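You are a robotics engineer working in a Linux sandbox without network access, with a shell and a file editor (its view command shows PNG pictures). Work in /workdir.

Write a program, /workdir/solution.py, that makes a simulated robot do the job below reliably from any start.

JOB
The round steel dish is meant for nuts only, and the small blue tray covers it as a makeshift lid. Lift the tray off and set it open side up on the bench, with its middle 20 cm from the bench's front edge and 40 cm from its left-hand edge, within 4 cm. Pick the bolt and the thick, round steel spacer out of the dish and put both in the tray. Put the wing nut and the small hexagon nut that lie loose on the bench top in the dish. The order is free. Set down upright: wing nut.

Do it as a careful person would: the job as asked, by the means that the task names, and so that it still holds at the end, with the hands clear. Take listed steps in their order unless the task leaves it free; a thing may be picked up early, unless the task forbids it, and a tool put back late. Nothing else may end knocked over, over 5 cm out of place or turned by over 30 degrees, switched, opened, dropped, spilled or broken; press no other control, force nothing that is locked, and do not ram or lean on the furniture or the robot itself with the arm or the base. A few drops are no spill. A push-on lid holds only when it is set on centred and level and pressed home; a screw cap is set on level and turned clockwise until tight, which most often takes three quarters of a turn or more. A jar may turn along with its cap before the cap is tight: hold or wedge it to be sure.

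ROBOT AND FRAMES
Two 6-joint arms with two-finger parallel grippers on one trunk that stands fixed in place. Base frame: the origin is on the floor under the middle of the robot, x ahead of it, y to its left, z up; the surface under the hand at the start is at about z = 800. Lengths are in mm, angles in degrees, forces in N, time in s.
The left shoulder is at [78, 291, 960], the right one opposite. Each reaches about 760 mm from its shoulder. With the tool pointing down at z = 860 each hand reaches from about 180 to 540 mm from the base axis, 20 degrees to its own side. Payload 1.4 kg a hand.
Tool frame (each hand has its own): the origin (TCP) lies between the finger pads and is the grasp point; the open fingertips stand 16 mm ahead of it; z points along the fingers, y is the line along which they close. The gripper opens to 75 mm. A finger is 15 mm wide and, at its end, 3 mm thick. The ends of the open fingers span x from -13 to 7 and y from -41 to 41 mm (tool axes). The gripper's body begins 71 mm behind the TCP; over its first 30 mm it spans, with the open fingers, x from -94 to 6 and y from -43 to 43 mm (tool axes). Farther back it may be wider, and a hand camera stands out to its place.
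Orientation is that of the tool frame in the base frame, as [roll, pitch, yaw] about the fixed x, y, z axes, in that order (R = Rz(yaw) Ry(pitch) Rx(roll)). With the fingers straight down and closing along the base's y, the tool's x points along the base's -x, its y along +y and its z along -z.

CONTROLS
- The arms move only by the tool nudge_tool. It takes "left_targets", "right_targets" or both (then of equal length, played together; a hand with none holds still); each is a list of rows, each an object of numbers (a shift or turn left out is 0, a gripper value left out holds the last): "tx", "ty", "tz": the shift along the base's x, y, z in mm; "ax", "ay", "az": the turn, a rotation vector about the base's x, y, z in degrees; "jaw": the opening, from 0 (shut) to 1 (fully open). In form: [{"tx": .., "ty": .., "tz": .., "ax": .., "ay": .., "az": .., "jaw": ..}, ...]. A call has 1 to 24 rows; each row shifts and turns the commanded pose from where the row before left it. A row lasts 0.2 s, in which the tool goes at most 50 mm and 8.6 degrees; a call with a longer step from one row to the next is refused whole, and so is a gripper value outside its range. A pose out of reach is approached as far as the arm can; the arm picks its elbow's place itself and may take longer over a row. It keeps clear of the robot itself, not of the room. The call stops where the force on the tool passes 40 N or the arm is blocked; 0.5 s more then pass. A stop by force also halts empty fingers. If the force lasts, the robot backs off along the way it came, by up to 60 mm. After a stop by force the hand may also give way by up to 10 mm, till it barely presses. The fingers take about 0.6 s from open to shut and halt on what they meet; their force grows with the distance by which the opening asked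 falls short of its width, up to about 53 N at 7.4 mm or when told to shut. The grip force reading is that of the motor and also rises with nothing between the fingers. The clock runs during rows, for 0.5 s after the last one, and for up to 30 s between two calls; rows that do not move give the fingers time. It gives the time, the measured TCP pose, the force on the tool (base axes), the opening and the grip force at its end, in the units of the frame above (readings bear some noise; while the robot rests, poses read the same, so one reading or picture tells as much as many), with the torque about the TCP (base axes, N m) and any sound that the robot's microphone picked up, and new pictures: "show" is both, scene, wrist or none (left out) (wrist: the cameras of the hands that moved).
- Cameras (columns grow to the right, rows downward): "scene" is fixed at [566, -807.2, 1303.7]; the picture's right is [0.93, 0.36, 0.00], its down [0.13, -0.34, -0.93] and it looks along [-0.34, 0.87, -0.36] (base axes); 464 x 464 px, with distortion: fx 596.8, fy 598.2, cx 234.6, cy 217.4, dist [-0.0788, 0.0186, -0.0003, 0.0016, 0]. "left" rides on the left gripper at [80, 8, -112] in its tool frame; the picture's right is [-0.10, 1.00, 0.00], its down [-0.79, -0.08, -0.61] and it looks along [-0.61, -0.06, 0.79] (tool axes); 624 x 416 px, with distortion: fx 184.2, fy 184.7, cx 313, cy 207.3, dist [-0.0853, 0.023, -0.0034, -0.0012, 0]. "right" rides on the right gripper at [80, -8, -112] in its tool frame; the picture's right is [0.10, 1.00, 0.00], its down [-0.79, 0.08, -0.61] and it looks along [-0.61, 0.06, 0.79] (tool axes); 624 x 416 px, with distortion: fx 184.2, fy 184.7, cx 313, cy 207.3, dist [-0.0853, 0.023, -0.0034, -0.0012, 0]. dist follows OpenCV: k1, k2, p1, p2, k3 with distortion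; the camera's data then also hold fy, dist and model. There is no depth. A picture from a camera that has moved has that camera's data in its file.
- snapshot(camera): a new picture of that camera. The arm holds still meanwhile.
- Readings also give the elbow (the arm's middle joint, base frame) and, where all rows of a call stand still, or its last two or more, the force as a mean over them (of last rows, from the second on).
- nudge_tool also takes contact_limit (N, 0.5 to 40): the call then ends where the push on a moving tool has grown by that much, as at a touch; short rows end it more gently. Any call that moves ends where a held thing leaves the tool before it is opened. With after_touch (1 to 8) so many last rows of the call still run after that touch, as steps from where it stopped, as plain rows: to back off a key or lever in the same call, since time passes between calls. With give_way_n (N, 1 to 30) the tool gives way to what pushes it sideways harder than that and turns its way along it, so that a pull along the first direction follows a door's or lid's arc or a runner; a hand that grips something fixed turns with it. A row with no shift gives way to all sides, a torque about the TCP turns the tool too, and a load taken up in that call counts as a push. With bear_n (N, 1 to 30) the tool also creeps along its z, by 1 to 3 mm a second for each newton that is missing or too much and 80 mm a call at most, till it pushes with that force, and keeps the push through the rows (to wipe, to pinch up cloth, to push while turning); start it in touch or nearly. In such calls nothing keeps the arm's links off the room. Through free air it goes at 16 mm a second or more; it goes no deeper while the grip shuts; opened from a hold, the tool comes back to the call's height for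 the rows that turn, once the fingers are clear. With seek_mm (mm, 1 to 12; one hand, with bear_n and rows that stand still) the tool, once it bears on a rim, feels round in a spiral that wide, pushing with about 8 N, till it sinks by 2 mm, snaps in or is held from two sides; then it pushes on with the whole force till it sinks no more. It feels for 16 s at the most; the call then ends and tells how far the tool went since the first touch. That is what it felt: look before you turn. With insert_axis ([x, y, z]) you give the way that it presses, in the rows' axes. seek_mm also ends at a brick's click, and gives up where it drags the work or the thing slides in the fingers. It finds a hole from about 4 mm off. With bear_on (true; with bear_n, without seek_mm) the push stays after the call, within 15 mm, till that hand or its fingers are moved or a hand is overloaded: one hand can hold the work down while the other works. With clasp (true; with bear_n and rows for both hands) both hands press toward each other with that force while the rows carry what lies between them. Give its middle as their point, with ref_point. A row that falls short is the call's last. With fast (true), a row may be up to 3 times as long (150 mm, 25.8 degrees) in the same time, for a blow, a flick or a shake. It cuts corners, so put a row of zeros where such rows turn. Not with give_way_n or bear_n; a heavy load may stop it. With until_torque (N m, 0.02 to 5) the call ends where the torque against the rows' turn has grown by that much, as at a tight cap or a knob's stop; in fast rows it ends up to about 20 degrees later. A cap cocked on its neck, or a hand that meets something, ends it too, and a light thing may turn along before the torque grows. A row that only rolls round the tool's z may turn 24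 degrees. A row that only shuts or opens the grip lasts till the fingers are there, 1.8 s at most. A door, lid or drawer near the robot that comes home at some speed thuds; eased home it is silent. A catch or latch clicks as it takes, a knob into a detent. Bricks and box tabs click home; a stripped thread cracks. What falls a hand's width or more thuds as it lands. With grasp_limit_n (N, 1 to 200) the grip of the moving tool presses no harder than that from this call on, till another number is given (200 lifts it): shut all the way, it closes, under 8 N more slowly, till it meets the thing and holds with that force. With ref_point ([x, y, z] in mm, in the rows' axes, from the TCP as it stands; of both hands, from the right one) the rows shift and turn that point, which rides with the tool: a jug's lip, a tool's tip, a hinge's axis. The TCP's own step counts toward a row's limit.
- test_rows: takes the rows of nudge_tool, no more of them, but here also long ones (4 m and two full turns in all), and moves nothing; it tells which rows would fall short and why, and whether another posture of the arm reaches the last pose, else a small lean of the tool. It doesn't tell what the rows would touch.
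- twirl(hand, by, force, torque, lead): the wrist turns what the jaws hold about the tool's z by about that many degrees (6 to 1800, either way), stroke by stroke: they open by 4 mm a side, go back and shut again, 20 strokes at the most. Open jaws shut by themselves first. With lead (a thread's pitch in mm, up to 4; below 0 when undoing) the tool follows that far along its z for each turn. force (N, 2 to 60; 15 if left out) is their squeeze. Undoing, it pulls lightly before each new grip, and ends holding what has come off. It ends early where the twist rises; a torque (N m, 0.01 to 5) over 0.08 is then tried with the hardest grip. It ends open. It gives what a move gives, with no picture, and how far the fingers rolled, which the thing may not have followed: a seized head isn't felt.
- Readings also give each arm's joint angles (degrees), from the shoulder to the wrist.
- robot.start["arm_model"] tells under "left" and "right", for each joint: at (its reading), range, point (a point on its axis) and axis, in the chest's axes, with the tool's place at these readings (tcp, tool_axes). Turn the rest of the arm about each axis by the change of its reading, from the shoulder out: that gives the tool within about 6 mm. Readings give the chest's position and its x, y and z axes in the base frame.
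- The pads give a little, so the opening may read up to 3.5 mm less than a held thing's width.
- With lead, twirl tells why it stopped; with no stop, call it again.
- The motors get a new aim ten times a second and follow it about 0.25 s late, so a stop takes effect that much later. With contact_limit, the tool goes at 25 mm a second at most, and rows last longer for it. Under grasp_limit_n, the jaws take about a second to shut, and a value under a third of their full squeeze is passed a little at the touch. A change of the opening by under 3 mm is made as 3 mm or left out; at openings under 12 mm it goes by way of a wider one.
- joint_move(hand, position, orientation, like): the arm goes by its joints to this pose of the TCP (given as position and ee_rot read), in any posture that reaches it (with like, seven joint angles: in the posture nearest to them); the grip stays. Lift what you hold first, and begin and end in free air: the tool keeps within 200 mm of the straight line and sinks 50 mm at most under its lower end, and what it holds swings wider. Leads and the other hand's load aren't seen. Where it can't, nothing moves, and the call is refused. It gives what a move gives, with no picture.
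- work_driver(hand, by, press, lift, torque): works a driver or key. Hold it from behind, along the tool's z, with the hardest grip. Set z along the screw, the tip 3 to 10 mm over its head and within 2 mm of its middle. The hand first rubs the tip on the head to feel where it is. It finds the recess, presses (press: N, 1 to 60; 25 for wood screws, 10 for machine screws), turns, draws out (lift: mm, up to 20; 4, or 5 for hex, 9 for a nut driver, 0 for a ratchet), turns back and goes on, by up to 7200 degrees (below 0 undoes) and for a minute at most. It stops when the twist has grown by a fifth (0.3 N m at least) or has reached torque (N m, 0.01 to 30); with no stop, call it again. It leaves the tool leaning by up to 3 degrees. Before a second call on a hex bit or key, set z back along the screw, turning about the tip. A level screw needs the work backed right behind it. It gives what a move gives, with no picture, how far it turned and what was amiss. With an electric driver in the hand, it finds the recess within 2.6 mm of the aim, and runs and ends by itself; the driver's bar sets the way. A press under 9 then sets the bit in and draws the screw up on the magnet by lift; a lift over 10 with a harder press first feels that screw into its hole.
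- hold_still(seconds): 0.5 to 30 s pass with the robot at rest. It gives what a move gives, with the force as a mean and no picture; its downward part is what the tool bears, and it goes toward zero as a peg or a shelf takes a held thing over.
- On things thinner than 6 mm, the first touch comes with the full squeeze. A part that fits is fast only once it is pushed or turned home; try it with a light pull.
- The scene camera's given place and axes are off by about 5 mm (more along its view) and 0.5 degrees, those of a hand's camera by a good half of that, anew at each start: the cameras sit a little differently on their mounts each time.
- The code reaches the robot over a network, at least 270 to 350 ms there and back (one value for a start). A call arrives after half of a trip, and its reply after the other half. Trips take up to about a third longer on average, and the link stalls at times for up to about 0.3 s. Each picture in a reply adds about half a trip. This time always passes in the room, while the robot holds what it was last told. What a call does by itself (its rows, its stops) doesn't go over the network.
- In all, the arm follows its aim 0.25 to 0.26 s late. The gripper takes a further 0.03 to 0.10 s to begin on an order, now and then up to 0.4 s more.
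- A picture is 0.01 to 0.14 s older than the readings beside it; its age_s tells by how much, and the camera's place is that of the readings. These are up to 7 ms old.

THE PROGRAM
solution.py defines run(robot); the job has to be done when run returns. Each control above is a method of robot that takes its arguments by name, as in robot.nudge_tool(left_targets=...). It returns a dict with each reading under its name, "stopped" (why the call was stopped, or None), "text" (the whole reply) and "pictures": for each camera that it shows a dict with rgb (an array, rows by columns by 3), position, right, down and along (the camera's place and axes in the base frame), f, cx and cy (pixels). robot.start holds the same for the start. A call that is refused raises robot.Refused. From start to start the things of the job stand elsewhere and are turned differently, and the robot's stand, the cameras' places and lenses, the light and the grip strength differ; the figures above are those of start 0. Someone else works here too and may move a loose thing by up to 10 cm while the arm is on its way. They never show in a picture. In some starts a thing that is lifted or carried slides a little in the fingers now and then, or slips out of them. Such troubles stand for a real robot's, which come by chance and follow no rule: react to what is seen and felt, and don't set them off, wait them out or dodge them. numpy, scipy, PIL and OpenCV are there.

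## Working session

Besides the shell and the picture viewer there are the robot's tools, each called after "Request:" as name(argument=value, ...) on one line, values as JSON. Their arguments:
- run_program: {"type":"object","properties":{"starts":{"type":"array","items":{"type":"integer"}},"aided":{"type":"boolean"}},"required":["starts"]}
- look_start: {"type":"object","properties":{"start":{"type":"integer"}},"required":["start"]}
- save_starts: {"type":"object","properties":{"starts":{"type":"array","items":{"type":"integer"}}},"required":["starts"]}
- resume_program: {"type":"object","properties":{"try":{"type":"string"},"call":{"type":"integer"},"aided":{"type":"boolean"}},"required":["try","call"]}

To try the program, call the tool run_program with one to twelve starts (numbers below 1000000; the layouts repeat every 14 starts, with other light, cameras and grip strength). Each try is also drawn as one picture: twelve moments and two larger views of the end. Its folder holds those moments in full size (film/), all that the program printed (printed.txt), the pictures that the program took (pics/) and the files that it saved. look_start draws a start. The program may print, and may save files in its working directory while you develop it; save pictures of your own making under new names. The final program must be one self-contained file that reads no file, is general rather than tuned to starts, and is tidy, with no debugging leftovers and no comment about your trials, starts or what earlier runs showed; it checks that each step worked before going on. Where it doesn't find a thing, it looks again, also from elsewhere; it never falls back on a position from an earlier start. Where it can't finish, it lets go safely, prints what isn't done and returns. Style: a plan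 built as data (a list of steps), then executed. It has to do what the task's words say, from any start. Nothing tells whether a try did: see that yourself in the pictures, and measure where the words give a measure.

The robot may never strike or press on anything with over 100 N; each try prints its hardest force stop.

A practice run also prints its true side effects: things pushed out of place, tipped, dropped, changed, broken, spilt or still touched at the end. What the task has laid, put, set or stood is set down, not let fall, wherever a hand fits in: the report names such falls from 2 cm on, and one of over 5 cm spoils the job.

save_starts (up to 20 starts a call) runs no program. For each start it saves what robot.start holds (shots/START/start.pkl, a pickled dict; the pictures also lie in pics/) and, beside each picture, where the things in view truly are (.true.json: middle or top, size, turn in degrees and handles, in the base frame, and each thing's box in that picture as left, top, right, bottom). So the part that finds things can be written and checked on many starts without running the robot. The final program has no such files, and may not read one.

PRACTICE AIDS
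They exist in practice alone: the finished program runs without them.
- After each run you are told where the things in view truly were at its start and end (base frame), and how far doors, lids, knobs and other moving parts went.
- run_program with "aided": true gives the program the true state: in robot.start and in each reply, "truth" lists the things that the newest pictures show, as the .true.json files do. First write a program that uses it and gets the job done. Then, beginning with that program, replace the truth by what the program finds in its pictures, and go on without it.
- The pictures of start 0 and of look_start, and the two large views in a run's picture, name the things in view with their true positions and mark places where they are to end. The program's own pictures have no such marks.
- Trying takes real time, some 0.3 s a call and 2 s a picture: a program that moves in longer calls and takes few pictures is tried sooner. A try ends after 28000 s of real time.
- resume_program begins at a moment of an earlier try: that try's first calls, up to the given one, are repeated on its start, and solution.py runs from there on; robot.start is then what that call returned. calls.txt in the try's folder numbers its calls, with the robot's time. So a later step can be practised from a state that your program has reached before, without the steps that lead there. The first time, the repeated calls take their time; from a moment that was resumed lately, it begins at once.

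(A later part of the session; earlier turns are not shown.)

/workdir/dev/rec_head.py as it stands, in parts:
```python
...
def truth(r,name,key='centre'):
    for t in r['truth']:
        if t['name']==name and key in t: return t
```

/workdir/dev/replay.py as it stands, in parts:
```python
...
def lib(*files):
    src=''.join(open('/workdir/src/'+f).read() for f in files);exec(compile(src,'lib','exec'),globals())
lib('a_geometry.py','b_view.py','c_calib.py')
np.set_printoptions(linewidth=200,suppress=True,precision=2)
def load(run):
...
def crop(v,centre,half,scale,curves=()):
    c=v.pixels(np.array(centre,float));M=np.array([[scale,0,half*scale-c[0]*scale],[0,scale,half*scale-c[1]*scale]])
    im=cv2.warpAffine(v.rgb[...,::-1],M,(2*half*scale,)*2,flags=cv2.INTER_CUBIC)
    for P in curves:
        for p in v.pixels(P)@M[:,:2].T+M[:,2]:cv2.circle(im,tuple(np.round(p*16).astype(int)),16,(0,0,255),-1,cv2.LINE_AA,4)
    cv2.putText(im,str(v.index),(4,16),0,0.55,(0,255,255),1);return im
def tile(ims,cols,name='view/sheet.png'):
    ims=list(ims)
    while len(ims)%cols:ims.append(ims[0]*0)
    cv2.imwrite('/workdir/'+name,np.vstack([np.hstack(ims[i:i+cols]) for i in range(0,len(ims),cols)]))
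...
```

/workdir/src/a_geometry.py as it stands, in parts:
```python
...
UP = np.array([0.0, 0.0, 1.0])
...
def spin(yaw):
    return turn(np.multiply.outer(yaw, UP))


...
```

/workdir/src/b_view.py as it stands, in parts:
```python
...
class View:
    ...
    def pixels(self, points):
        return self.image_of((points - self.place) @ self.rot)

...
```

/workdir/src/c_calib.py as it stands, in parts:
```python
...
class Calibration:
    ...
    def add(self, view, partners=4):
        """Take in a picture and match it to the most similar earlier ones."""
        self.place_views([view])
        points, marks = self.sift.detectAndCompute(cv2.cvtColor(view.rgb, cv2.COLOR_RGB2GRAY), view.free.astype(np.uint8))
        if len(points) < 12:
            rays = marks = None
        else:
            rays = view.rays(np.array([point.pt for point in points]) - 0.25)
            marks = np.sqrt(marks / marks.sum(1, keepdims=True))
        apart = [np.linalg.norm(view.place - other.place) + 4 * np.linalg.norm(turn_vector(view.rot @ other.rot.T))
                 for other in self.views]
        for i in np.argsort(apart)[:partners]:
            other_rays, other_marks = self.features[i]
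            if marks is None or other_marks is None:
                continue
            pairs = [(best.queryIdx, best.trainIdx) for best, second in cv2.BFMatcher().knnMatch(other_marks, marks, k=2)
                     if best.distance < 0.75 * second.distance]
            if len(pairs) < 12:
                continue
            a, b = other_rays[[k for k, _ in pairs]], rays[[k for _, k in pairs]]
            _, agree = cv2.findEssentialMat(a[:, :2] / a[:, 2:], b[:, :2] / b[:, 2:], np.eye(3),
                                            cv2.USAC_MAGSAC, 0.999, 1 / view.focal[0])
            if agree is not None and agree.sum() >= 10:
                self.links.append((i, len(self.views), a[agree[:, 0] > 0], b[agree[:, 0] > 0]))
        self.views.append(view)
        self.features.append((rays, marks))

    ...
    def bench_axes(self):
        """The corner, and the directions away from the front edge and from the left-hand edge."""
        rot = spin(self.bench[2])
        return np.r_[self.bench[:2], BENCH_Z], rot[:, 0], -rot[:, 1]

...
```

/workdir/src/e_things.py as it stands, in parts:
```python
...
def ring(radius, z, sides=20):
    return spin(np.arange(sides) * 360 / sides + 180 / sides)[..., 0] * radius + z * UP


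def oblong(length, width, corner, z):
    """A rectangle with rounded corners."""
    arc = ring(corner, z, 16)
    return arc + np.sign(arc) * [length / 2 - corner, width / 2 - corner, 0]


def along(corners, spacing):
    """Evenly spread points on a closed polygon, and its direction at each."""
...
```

View /workdir/view/sheet.png

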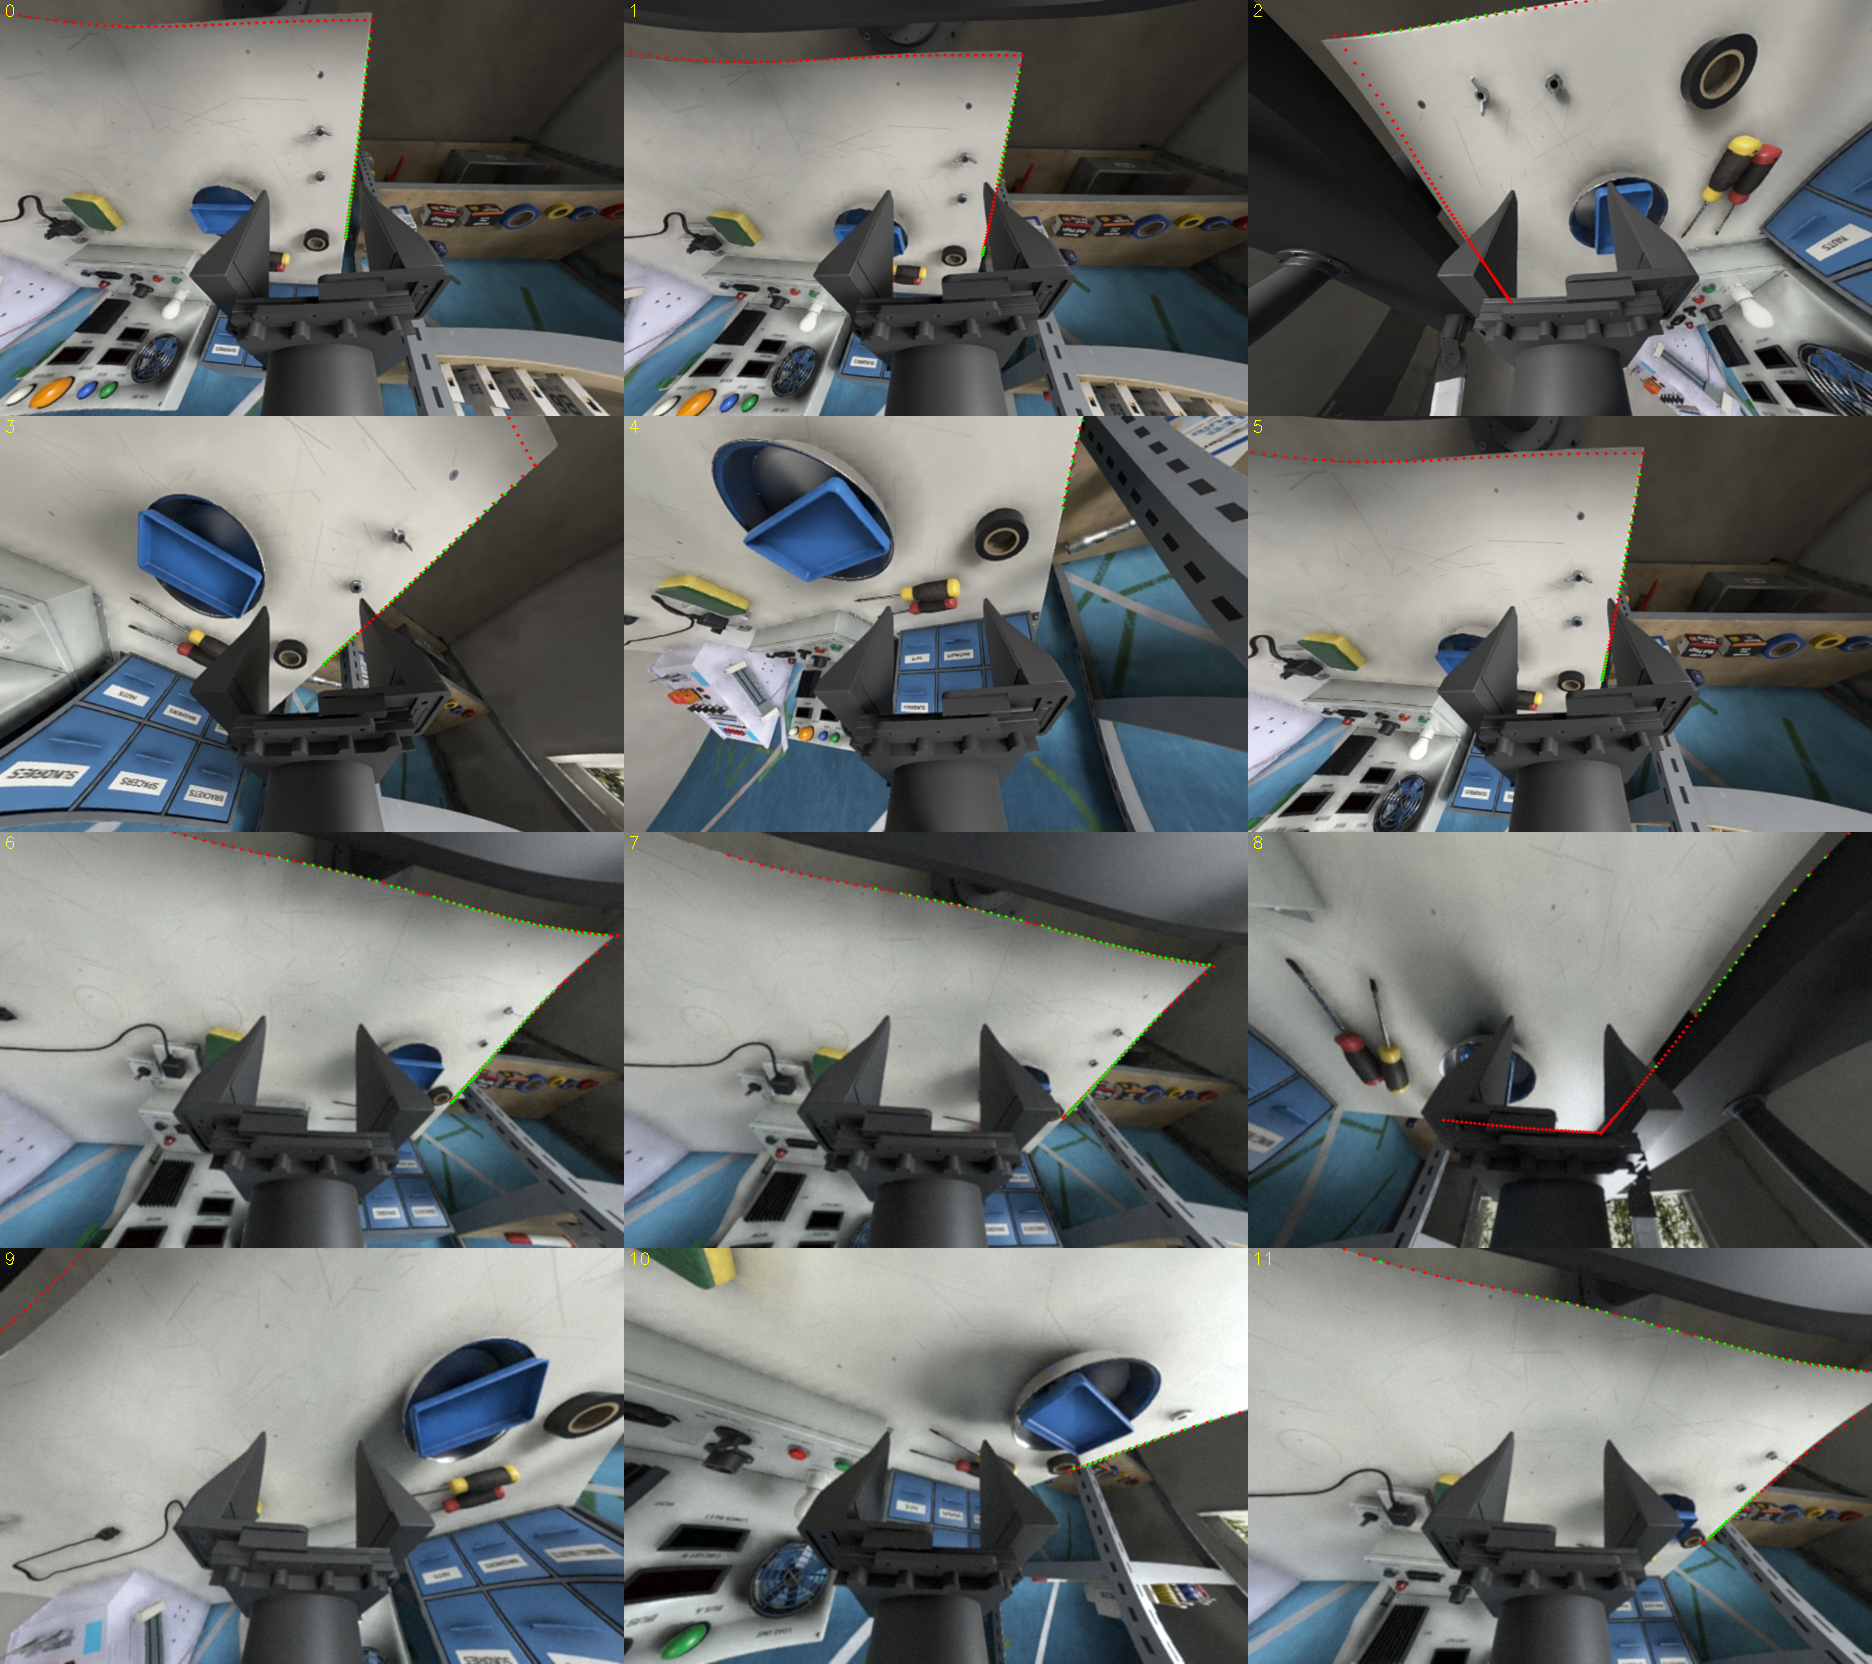

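```bash
cd /workdir && sed -i 's/if len(pairs) < 12:/if len(pairs) < 25:/; s/agree.sum() >= 10:/agree.sum() >= 25:/' src/c_calib.py && cd dev && cat > allrep.py <<'EOF'
from replay import *
import glob
from multiprocessing import Pool
cv2.setNumThreads(1)
RUNS=[os.path.basename(p) for p in sorted(glob.glob('/workdir/runs/01[01]_*'))]+['009_start0','009_start13','005_start2']
def one(run):
    cal,V=load(run);cal.sift=None;cal.features=None
    pickle.dump((cal,V),open('/workdir/view/%s.pkl'%run,'wb'))
    return run,cal.bench,[c.errors for c in cal.chains],len(V)
if __name__=='__main__':
    with Pool(2) as p:
        for run,b,e,n in p.imap(one,RUNS):print(run,n,b);print('  ',e[0]);print('  ',e[1])
EOF
export OMP_NUM_THREADS=1 OPENBLAS_NUM_THREADS=1; time python3 allrep.py
```

```text
010_start14 37 [193.31 312.33  -0.6 ]
   [-0.23  0.07 -0.31 -0.46 -1.48  1.93  3.02  0.47  1.78  0.08 -0.23  0.54  0.29  0.14  1.14]
   [ 0.09  0.05 -0.38 -1.43  2.72  2.42 -3.02 -0.47  2.74 -0.23 -0.33 -0.05  0.44  0.17  1.99]
010_start15 34 [288.58 209.59   0.35]
   [-0.52  0.15 -0.54 -1.21  0.07 -0.92 -1.5   1.43  3.67  0.1  -0.12 -0.62  0.32  0.11  1.35]
   [-0.68 -0.6   0.03 -0.41 -2.31 -0.31  1.5  -1.43  3.27 -0.51  0.09  0.06  0.43  0.19  1.36]
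010_start17 34 [290.24 263.34   0.06]
   [-0.52 -0.33 -0.12 -1.36  0.3   0.78 -0.41  3.91  2.82  0.11 -0.08 -0.17  0.3   0.28  0.66]
   [-0.56 -0.09 -0.22 -3.55 -0.52 -4.97  0.41 -3.91  3.1  -0.12  0.19  0.1   0.3   0.14  1.24]
010_start18 34 [189.84 263.37   0.08]
   [-0.32  0.13  0.21  3.08 -0.23 -0.49  0.24  2.94  4.15 -0.01 -0.31 -0.01  0.24  0.22  1.57]
   [-0.27 -0.42  0.18  0.3   0.29 -3.29 -0.24 -2.94  3.17 -0.37  0.08 -0.15  0.32  0.19  1.08]
010_start19 37 [239.28 261.31  -0.04]
   [-0.51 -0.53 -0.4  -1.91 -0.6  -0.43  0.23  1.82  2.48  0.01  0.22 -0.09  0.38  0.16  0.45]
   [-0.49 -0.3   0.27  2.2  -0.86 -4.34 -0.23 -1.82  1.95 -0.12  0.01  0.01  0.22  0.29  1.66]
010_start20 38 [190.37 308.13  -0.26]
   [ 0.19 -0.08 -0.33  1.34  0.39 -2.88  0.84  1.67  4.31 -0.73  0.39  0.03  0.21  0.11  1.45]
   [ 0.3  -0.11 -0.07  2.09  0.86 -2.08 -0.84 -1.67 -0.02 -0.24 -0.36 -0.07  0.16  0.18  1.22]
011_start16 34 [240.05 260.3   -0.04]
   [-0.38  0.14  0.18  5.41 -0.26  2.    1.7   0.71  3.6  -0.06 -0.03 -0.14  0.23  0.23  1.46]
   [-0.2  -0.37 -0.57 -2.82  1.16 -0.16 -1.7  -0.71  3.58 -0.06 -0.02  0.2   0.5   0.08  0.97]
011_start21 34 [290.15 262.39  -0.12]
   [-0.07 -0.15 -0.06  0.8   0.41 -0.91  0.73  2.91  3.41  0.02  0.11  0.17  0.34  0.25  1.14]
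   [ 0.    0.08  0.11  3.66  2.35 -4.68 -0.73 -2.91  3.16 -0.15 -0.23 -0.16  0.28  0.19  1.81]
011_start22 34 [240.1  258.58  -0.12]
   [-0.19 -0.7   0.23 -1.29  1.27 -3.27  0.64 -1.31  3.48  0.56 -0.1  -0.3   0.45  0.34  1.04]
   [-0.12 -0.21 -0.22  1.13 -0.62  3.38 -0.64  1.31  1.35 -0.07 -0.15  0.04  0.18  0.17  1.38]
011_start23 37 [240.9  211.57  -0.35]
   [-0.55 -0.23  0.32 -0.17 -1.54 -3.9   1.65  2.23  0.85  0.14  0.07  0.21  0.22  0.24  1.36]
   [-0.39 -0.26 -0.23  1.2   0.91 -2.63 -1.65 -2.23  3.26  0.32  0.2  -0.1   0.28  0.22  1.7 ]
011_start24 40 [340.92 264.01   0.  ]
   [ 0.06 -0.31 -0.44  7.16  2.5  -1.36 -1.62  3.16  5.81 -0.2   0.09 -0.15  0.43  0.3   3.07]
   [-0.09 -0.15 -0.24 -0.63  0.92 -0.91  1.62 -3.16  4.52 -0.05  0.22  0.12  0.32  0.11  1.12]
011_start25 86 [190.31 263.58  -0.18]
   [-0.84  0.23  0.16 -3.38 -2.88  2.91  2.16  1.93  3.9  -0.41  0.16 -0.27  0.32 -0.18  0.7 ]
   [-0.61 -0.   -0.69  3.2  -1.73 -4.6  -2.16 -1.93  1.9  -0.4   0.35 -0.39  0.48  0.12  1.25]
011_start26 35 [190.8  308.67  -0.25]
   [-0.69 -0.09 -0.21  0.51 -0.81  0.8   1.14  0.17  0.7   0.17  0.18 -0.05  0.36  0.15  1.56]
   [-0.57 -0.11 -0.1   2.23 -1.35  1.49 -1.14 -0.17  0.25 -0.25 -0.13 -0.01  0.23  0.22  1.44]
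011_start27 34 [293.38 310.54  -0.65]
   [-0.1  -0.2  -0.38  2.4  -0.69 -1.38  2.54  0.75  4.29  0.23 -0.39 -0.1   0.41  0.17  1.19]
   [ 0.17  0.11  0.03  1.18  2.49 -2.8  -2.54 -0.75  2.84 -0.23 -0.09 -0.06  0.18  0.2   1.23]
009_start0 40 [192.58 304.65  -0.48]
   [-0.29 -0.05 -0.13 -0.75 -1.55  1.46  2.87 -7.06  2.21 -0.03  0.06 -0.09  0.33  0.15  1.73]
   [ -0.07  -0.48  -0.17  -2.05   1.91   2.21  -2.87   7.06 -11.03   0.44   0.56   0.15   0.07   0.18   0.92]
009_start13 39 [293.07 308.6   -0.52]
   [-0.11 -0.56 -0.17  2.31 -0.71 -1.78  1.71  0.05  1.73  0.03 -0.14 -0.2   0.37  0.17  1.21]
   [ 0.07 -0.07 -0.09  1.61  2.32 -3.07 -1.71 -0.05  1.87 -0.02  0.09  0.01  0.18  0.18  1.23]
005_start2 66 [241.09 261.13  -0.06]
   [-0.28 -0.18 -0.07  5.54 -0.18  2.3   0.76  2.12  3.66 -0.19 -0.04  0.71  0.4   0.25  2.1 ]
   [-0.2  -0.13 -0.64 -2.84  1.24 -0.03 -0.76 -2.12  3.55 -0.07  0.3  -0.25  0.46  0.02  1.12]
real	1m44.051s
user	2m48.771s
sys	0m10.045s
```

```bash
cd /workdir/dev && cat >> replay.py <<'EOF'
TRUE_NAME={'tray':'fuse tray','dish':'steel parts dish','bolt':'bolt','spacer':'steel spacer','hexagon nut':'nut','wing nut':'wing nut'}
def cached(run):return pickle.load(open('/workdir/view/%s.pkl'%run,'rb'))
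def true_place(cal,v,name):
    T=v.truth
    if (TRUE_NAME[name],True) not in T:return None
    t=T[(TRUE_NAME[name],True)];top=cal.views[-1].truth[('workbench top',False)]['top'];corner,back,right=cal.bench_axes()
    return corner+np.c_[back,-right,UP]@(np.r_[t['centre'][:2],t['foot_top_z'][0]]-[top[0]-260,top[1]+300,800]),t['yaw']+cal.bench[2],t['tilt']
EOF
cat > z3.py <<'EOF'
from replay import *
lib('d_motion.py','e_things.py')
cal,V=cached(sys.argv[1]);name=sys.argv[2];ims=[]
for i,v in V.items():
    p,yaw,_=true_place(cal,v,name);d=np.linalg.norm(v.place-p);c=v.pixels(p+20*UP)
    if d<float(sys.argv[3]) and 60<c[0]<560 and 30<c[1]<290:
        ims.append(crop(v,p+20*UP,100,3,[p+ring(75,42,40)] if name=='dish' else [p+along(oblong(130,70,7,16),10)[0]@spin(yaw).T]))
tile(ims[::max(1,len(ims)//6)][:6],3);print(len(ims))
EOF
python3 z3.py 011_start21 dish 260
```

```text
Traceback (most recent call last):
  File "/workdir/dev/z3.py", line 7, in <module>
    ims.append(crop(v,p+20*UP,100,3,[p+ring(75,42,40)] if name=='dish' else [p+along(oblong(130,70,7,16),10)[0]@spin(yaw).T]))
                                       ^^^^
NameError: name 'ring' is not defined. Did you mean: 'print'?
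```

View /workdir/view/sheet.png

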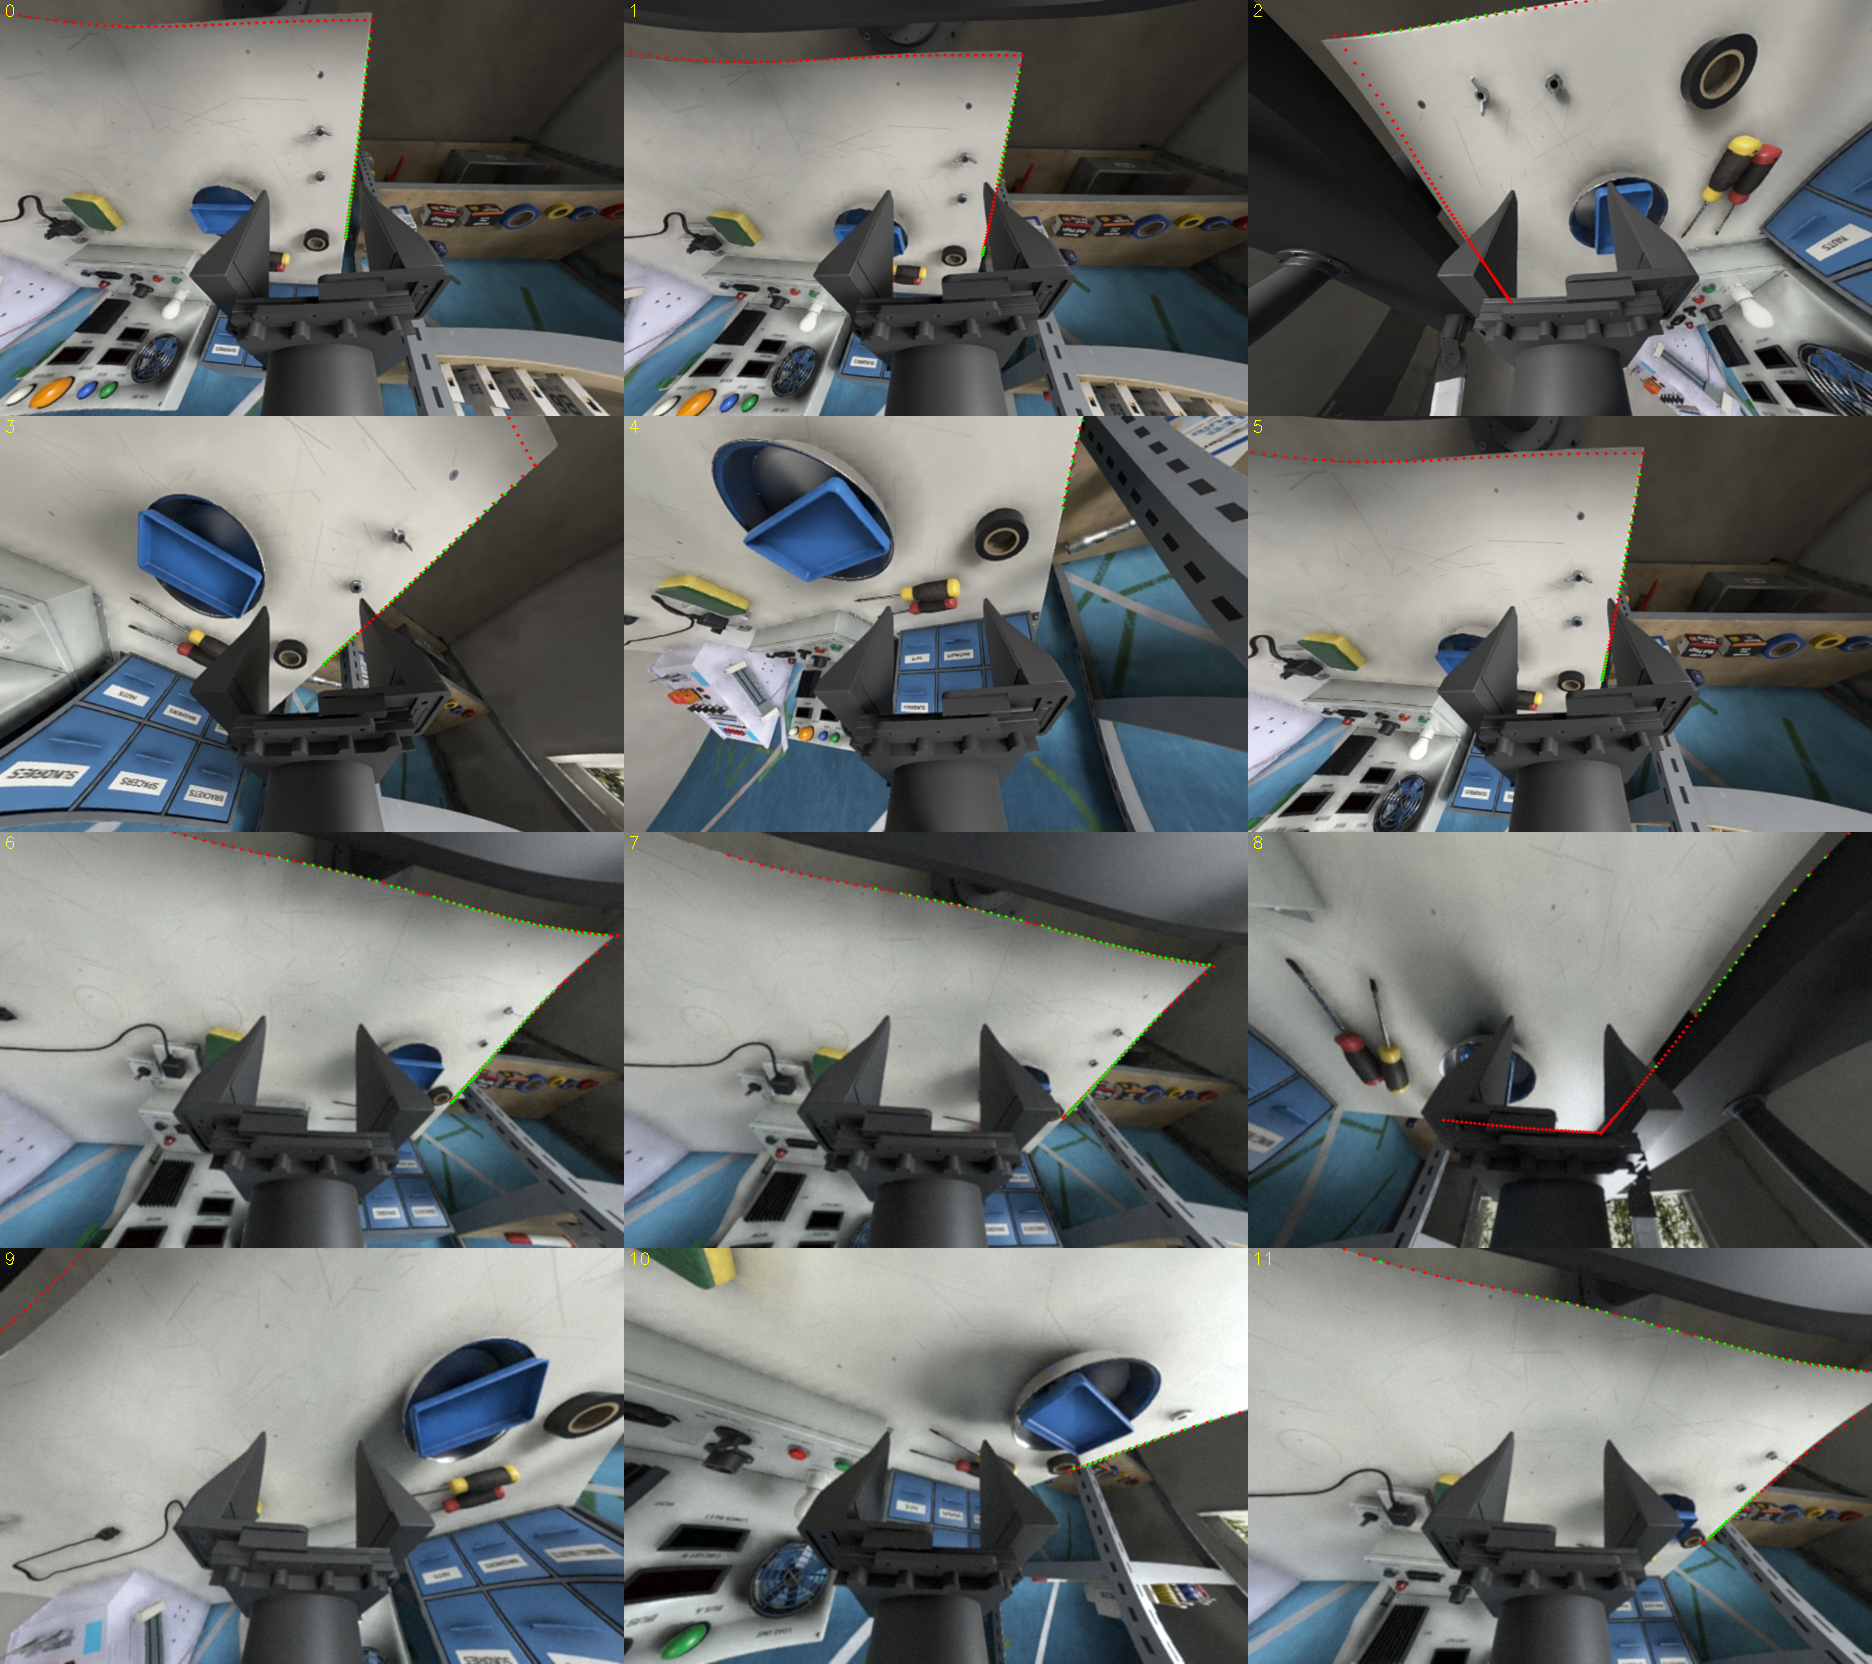

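```bash
cd /workdir/dev && sed -i "s/^lib('a_geometry.py','b_view.py','c_calib.py')/lib(*sorted(f for f in os.listdir('\/workdir\/src') if f.endswith('.py')))/" replay.py && sed -i "/^lib(/d" z3.py && python3 z3.py 011_start21 dish 260
```

```text
17
```

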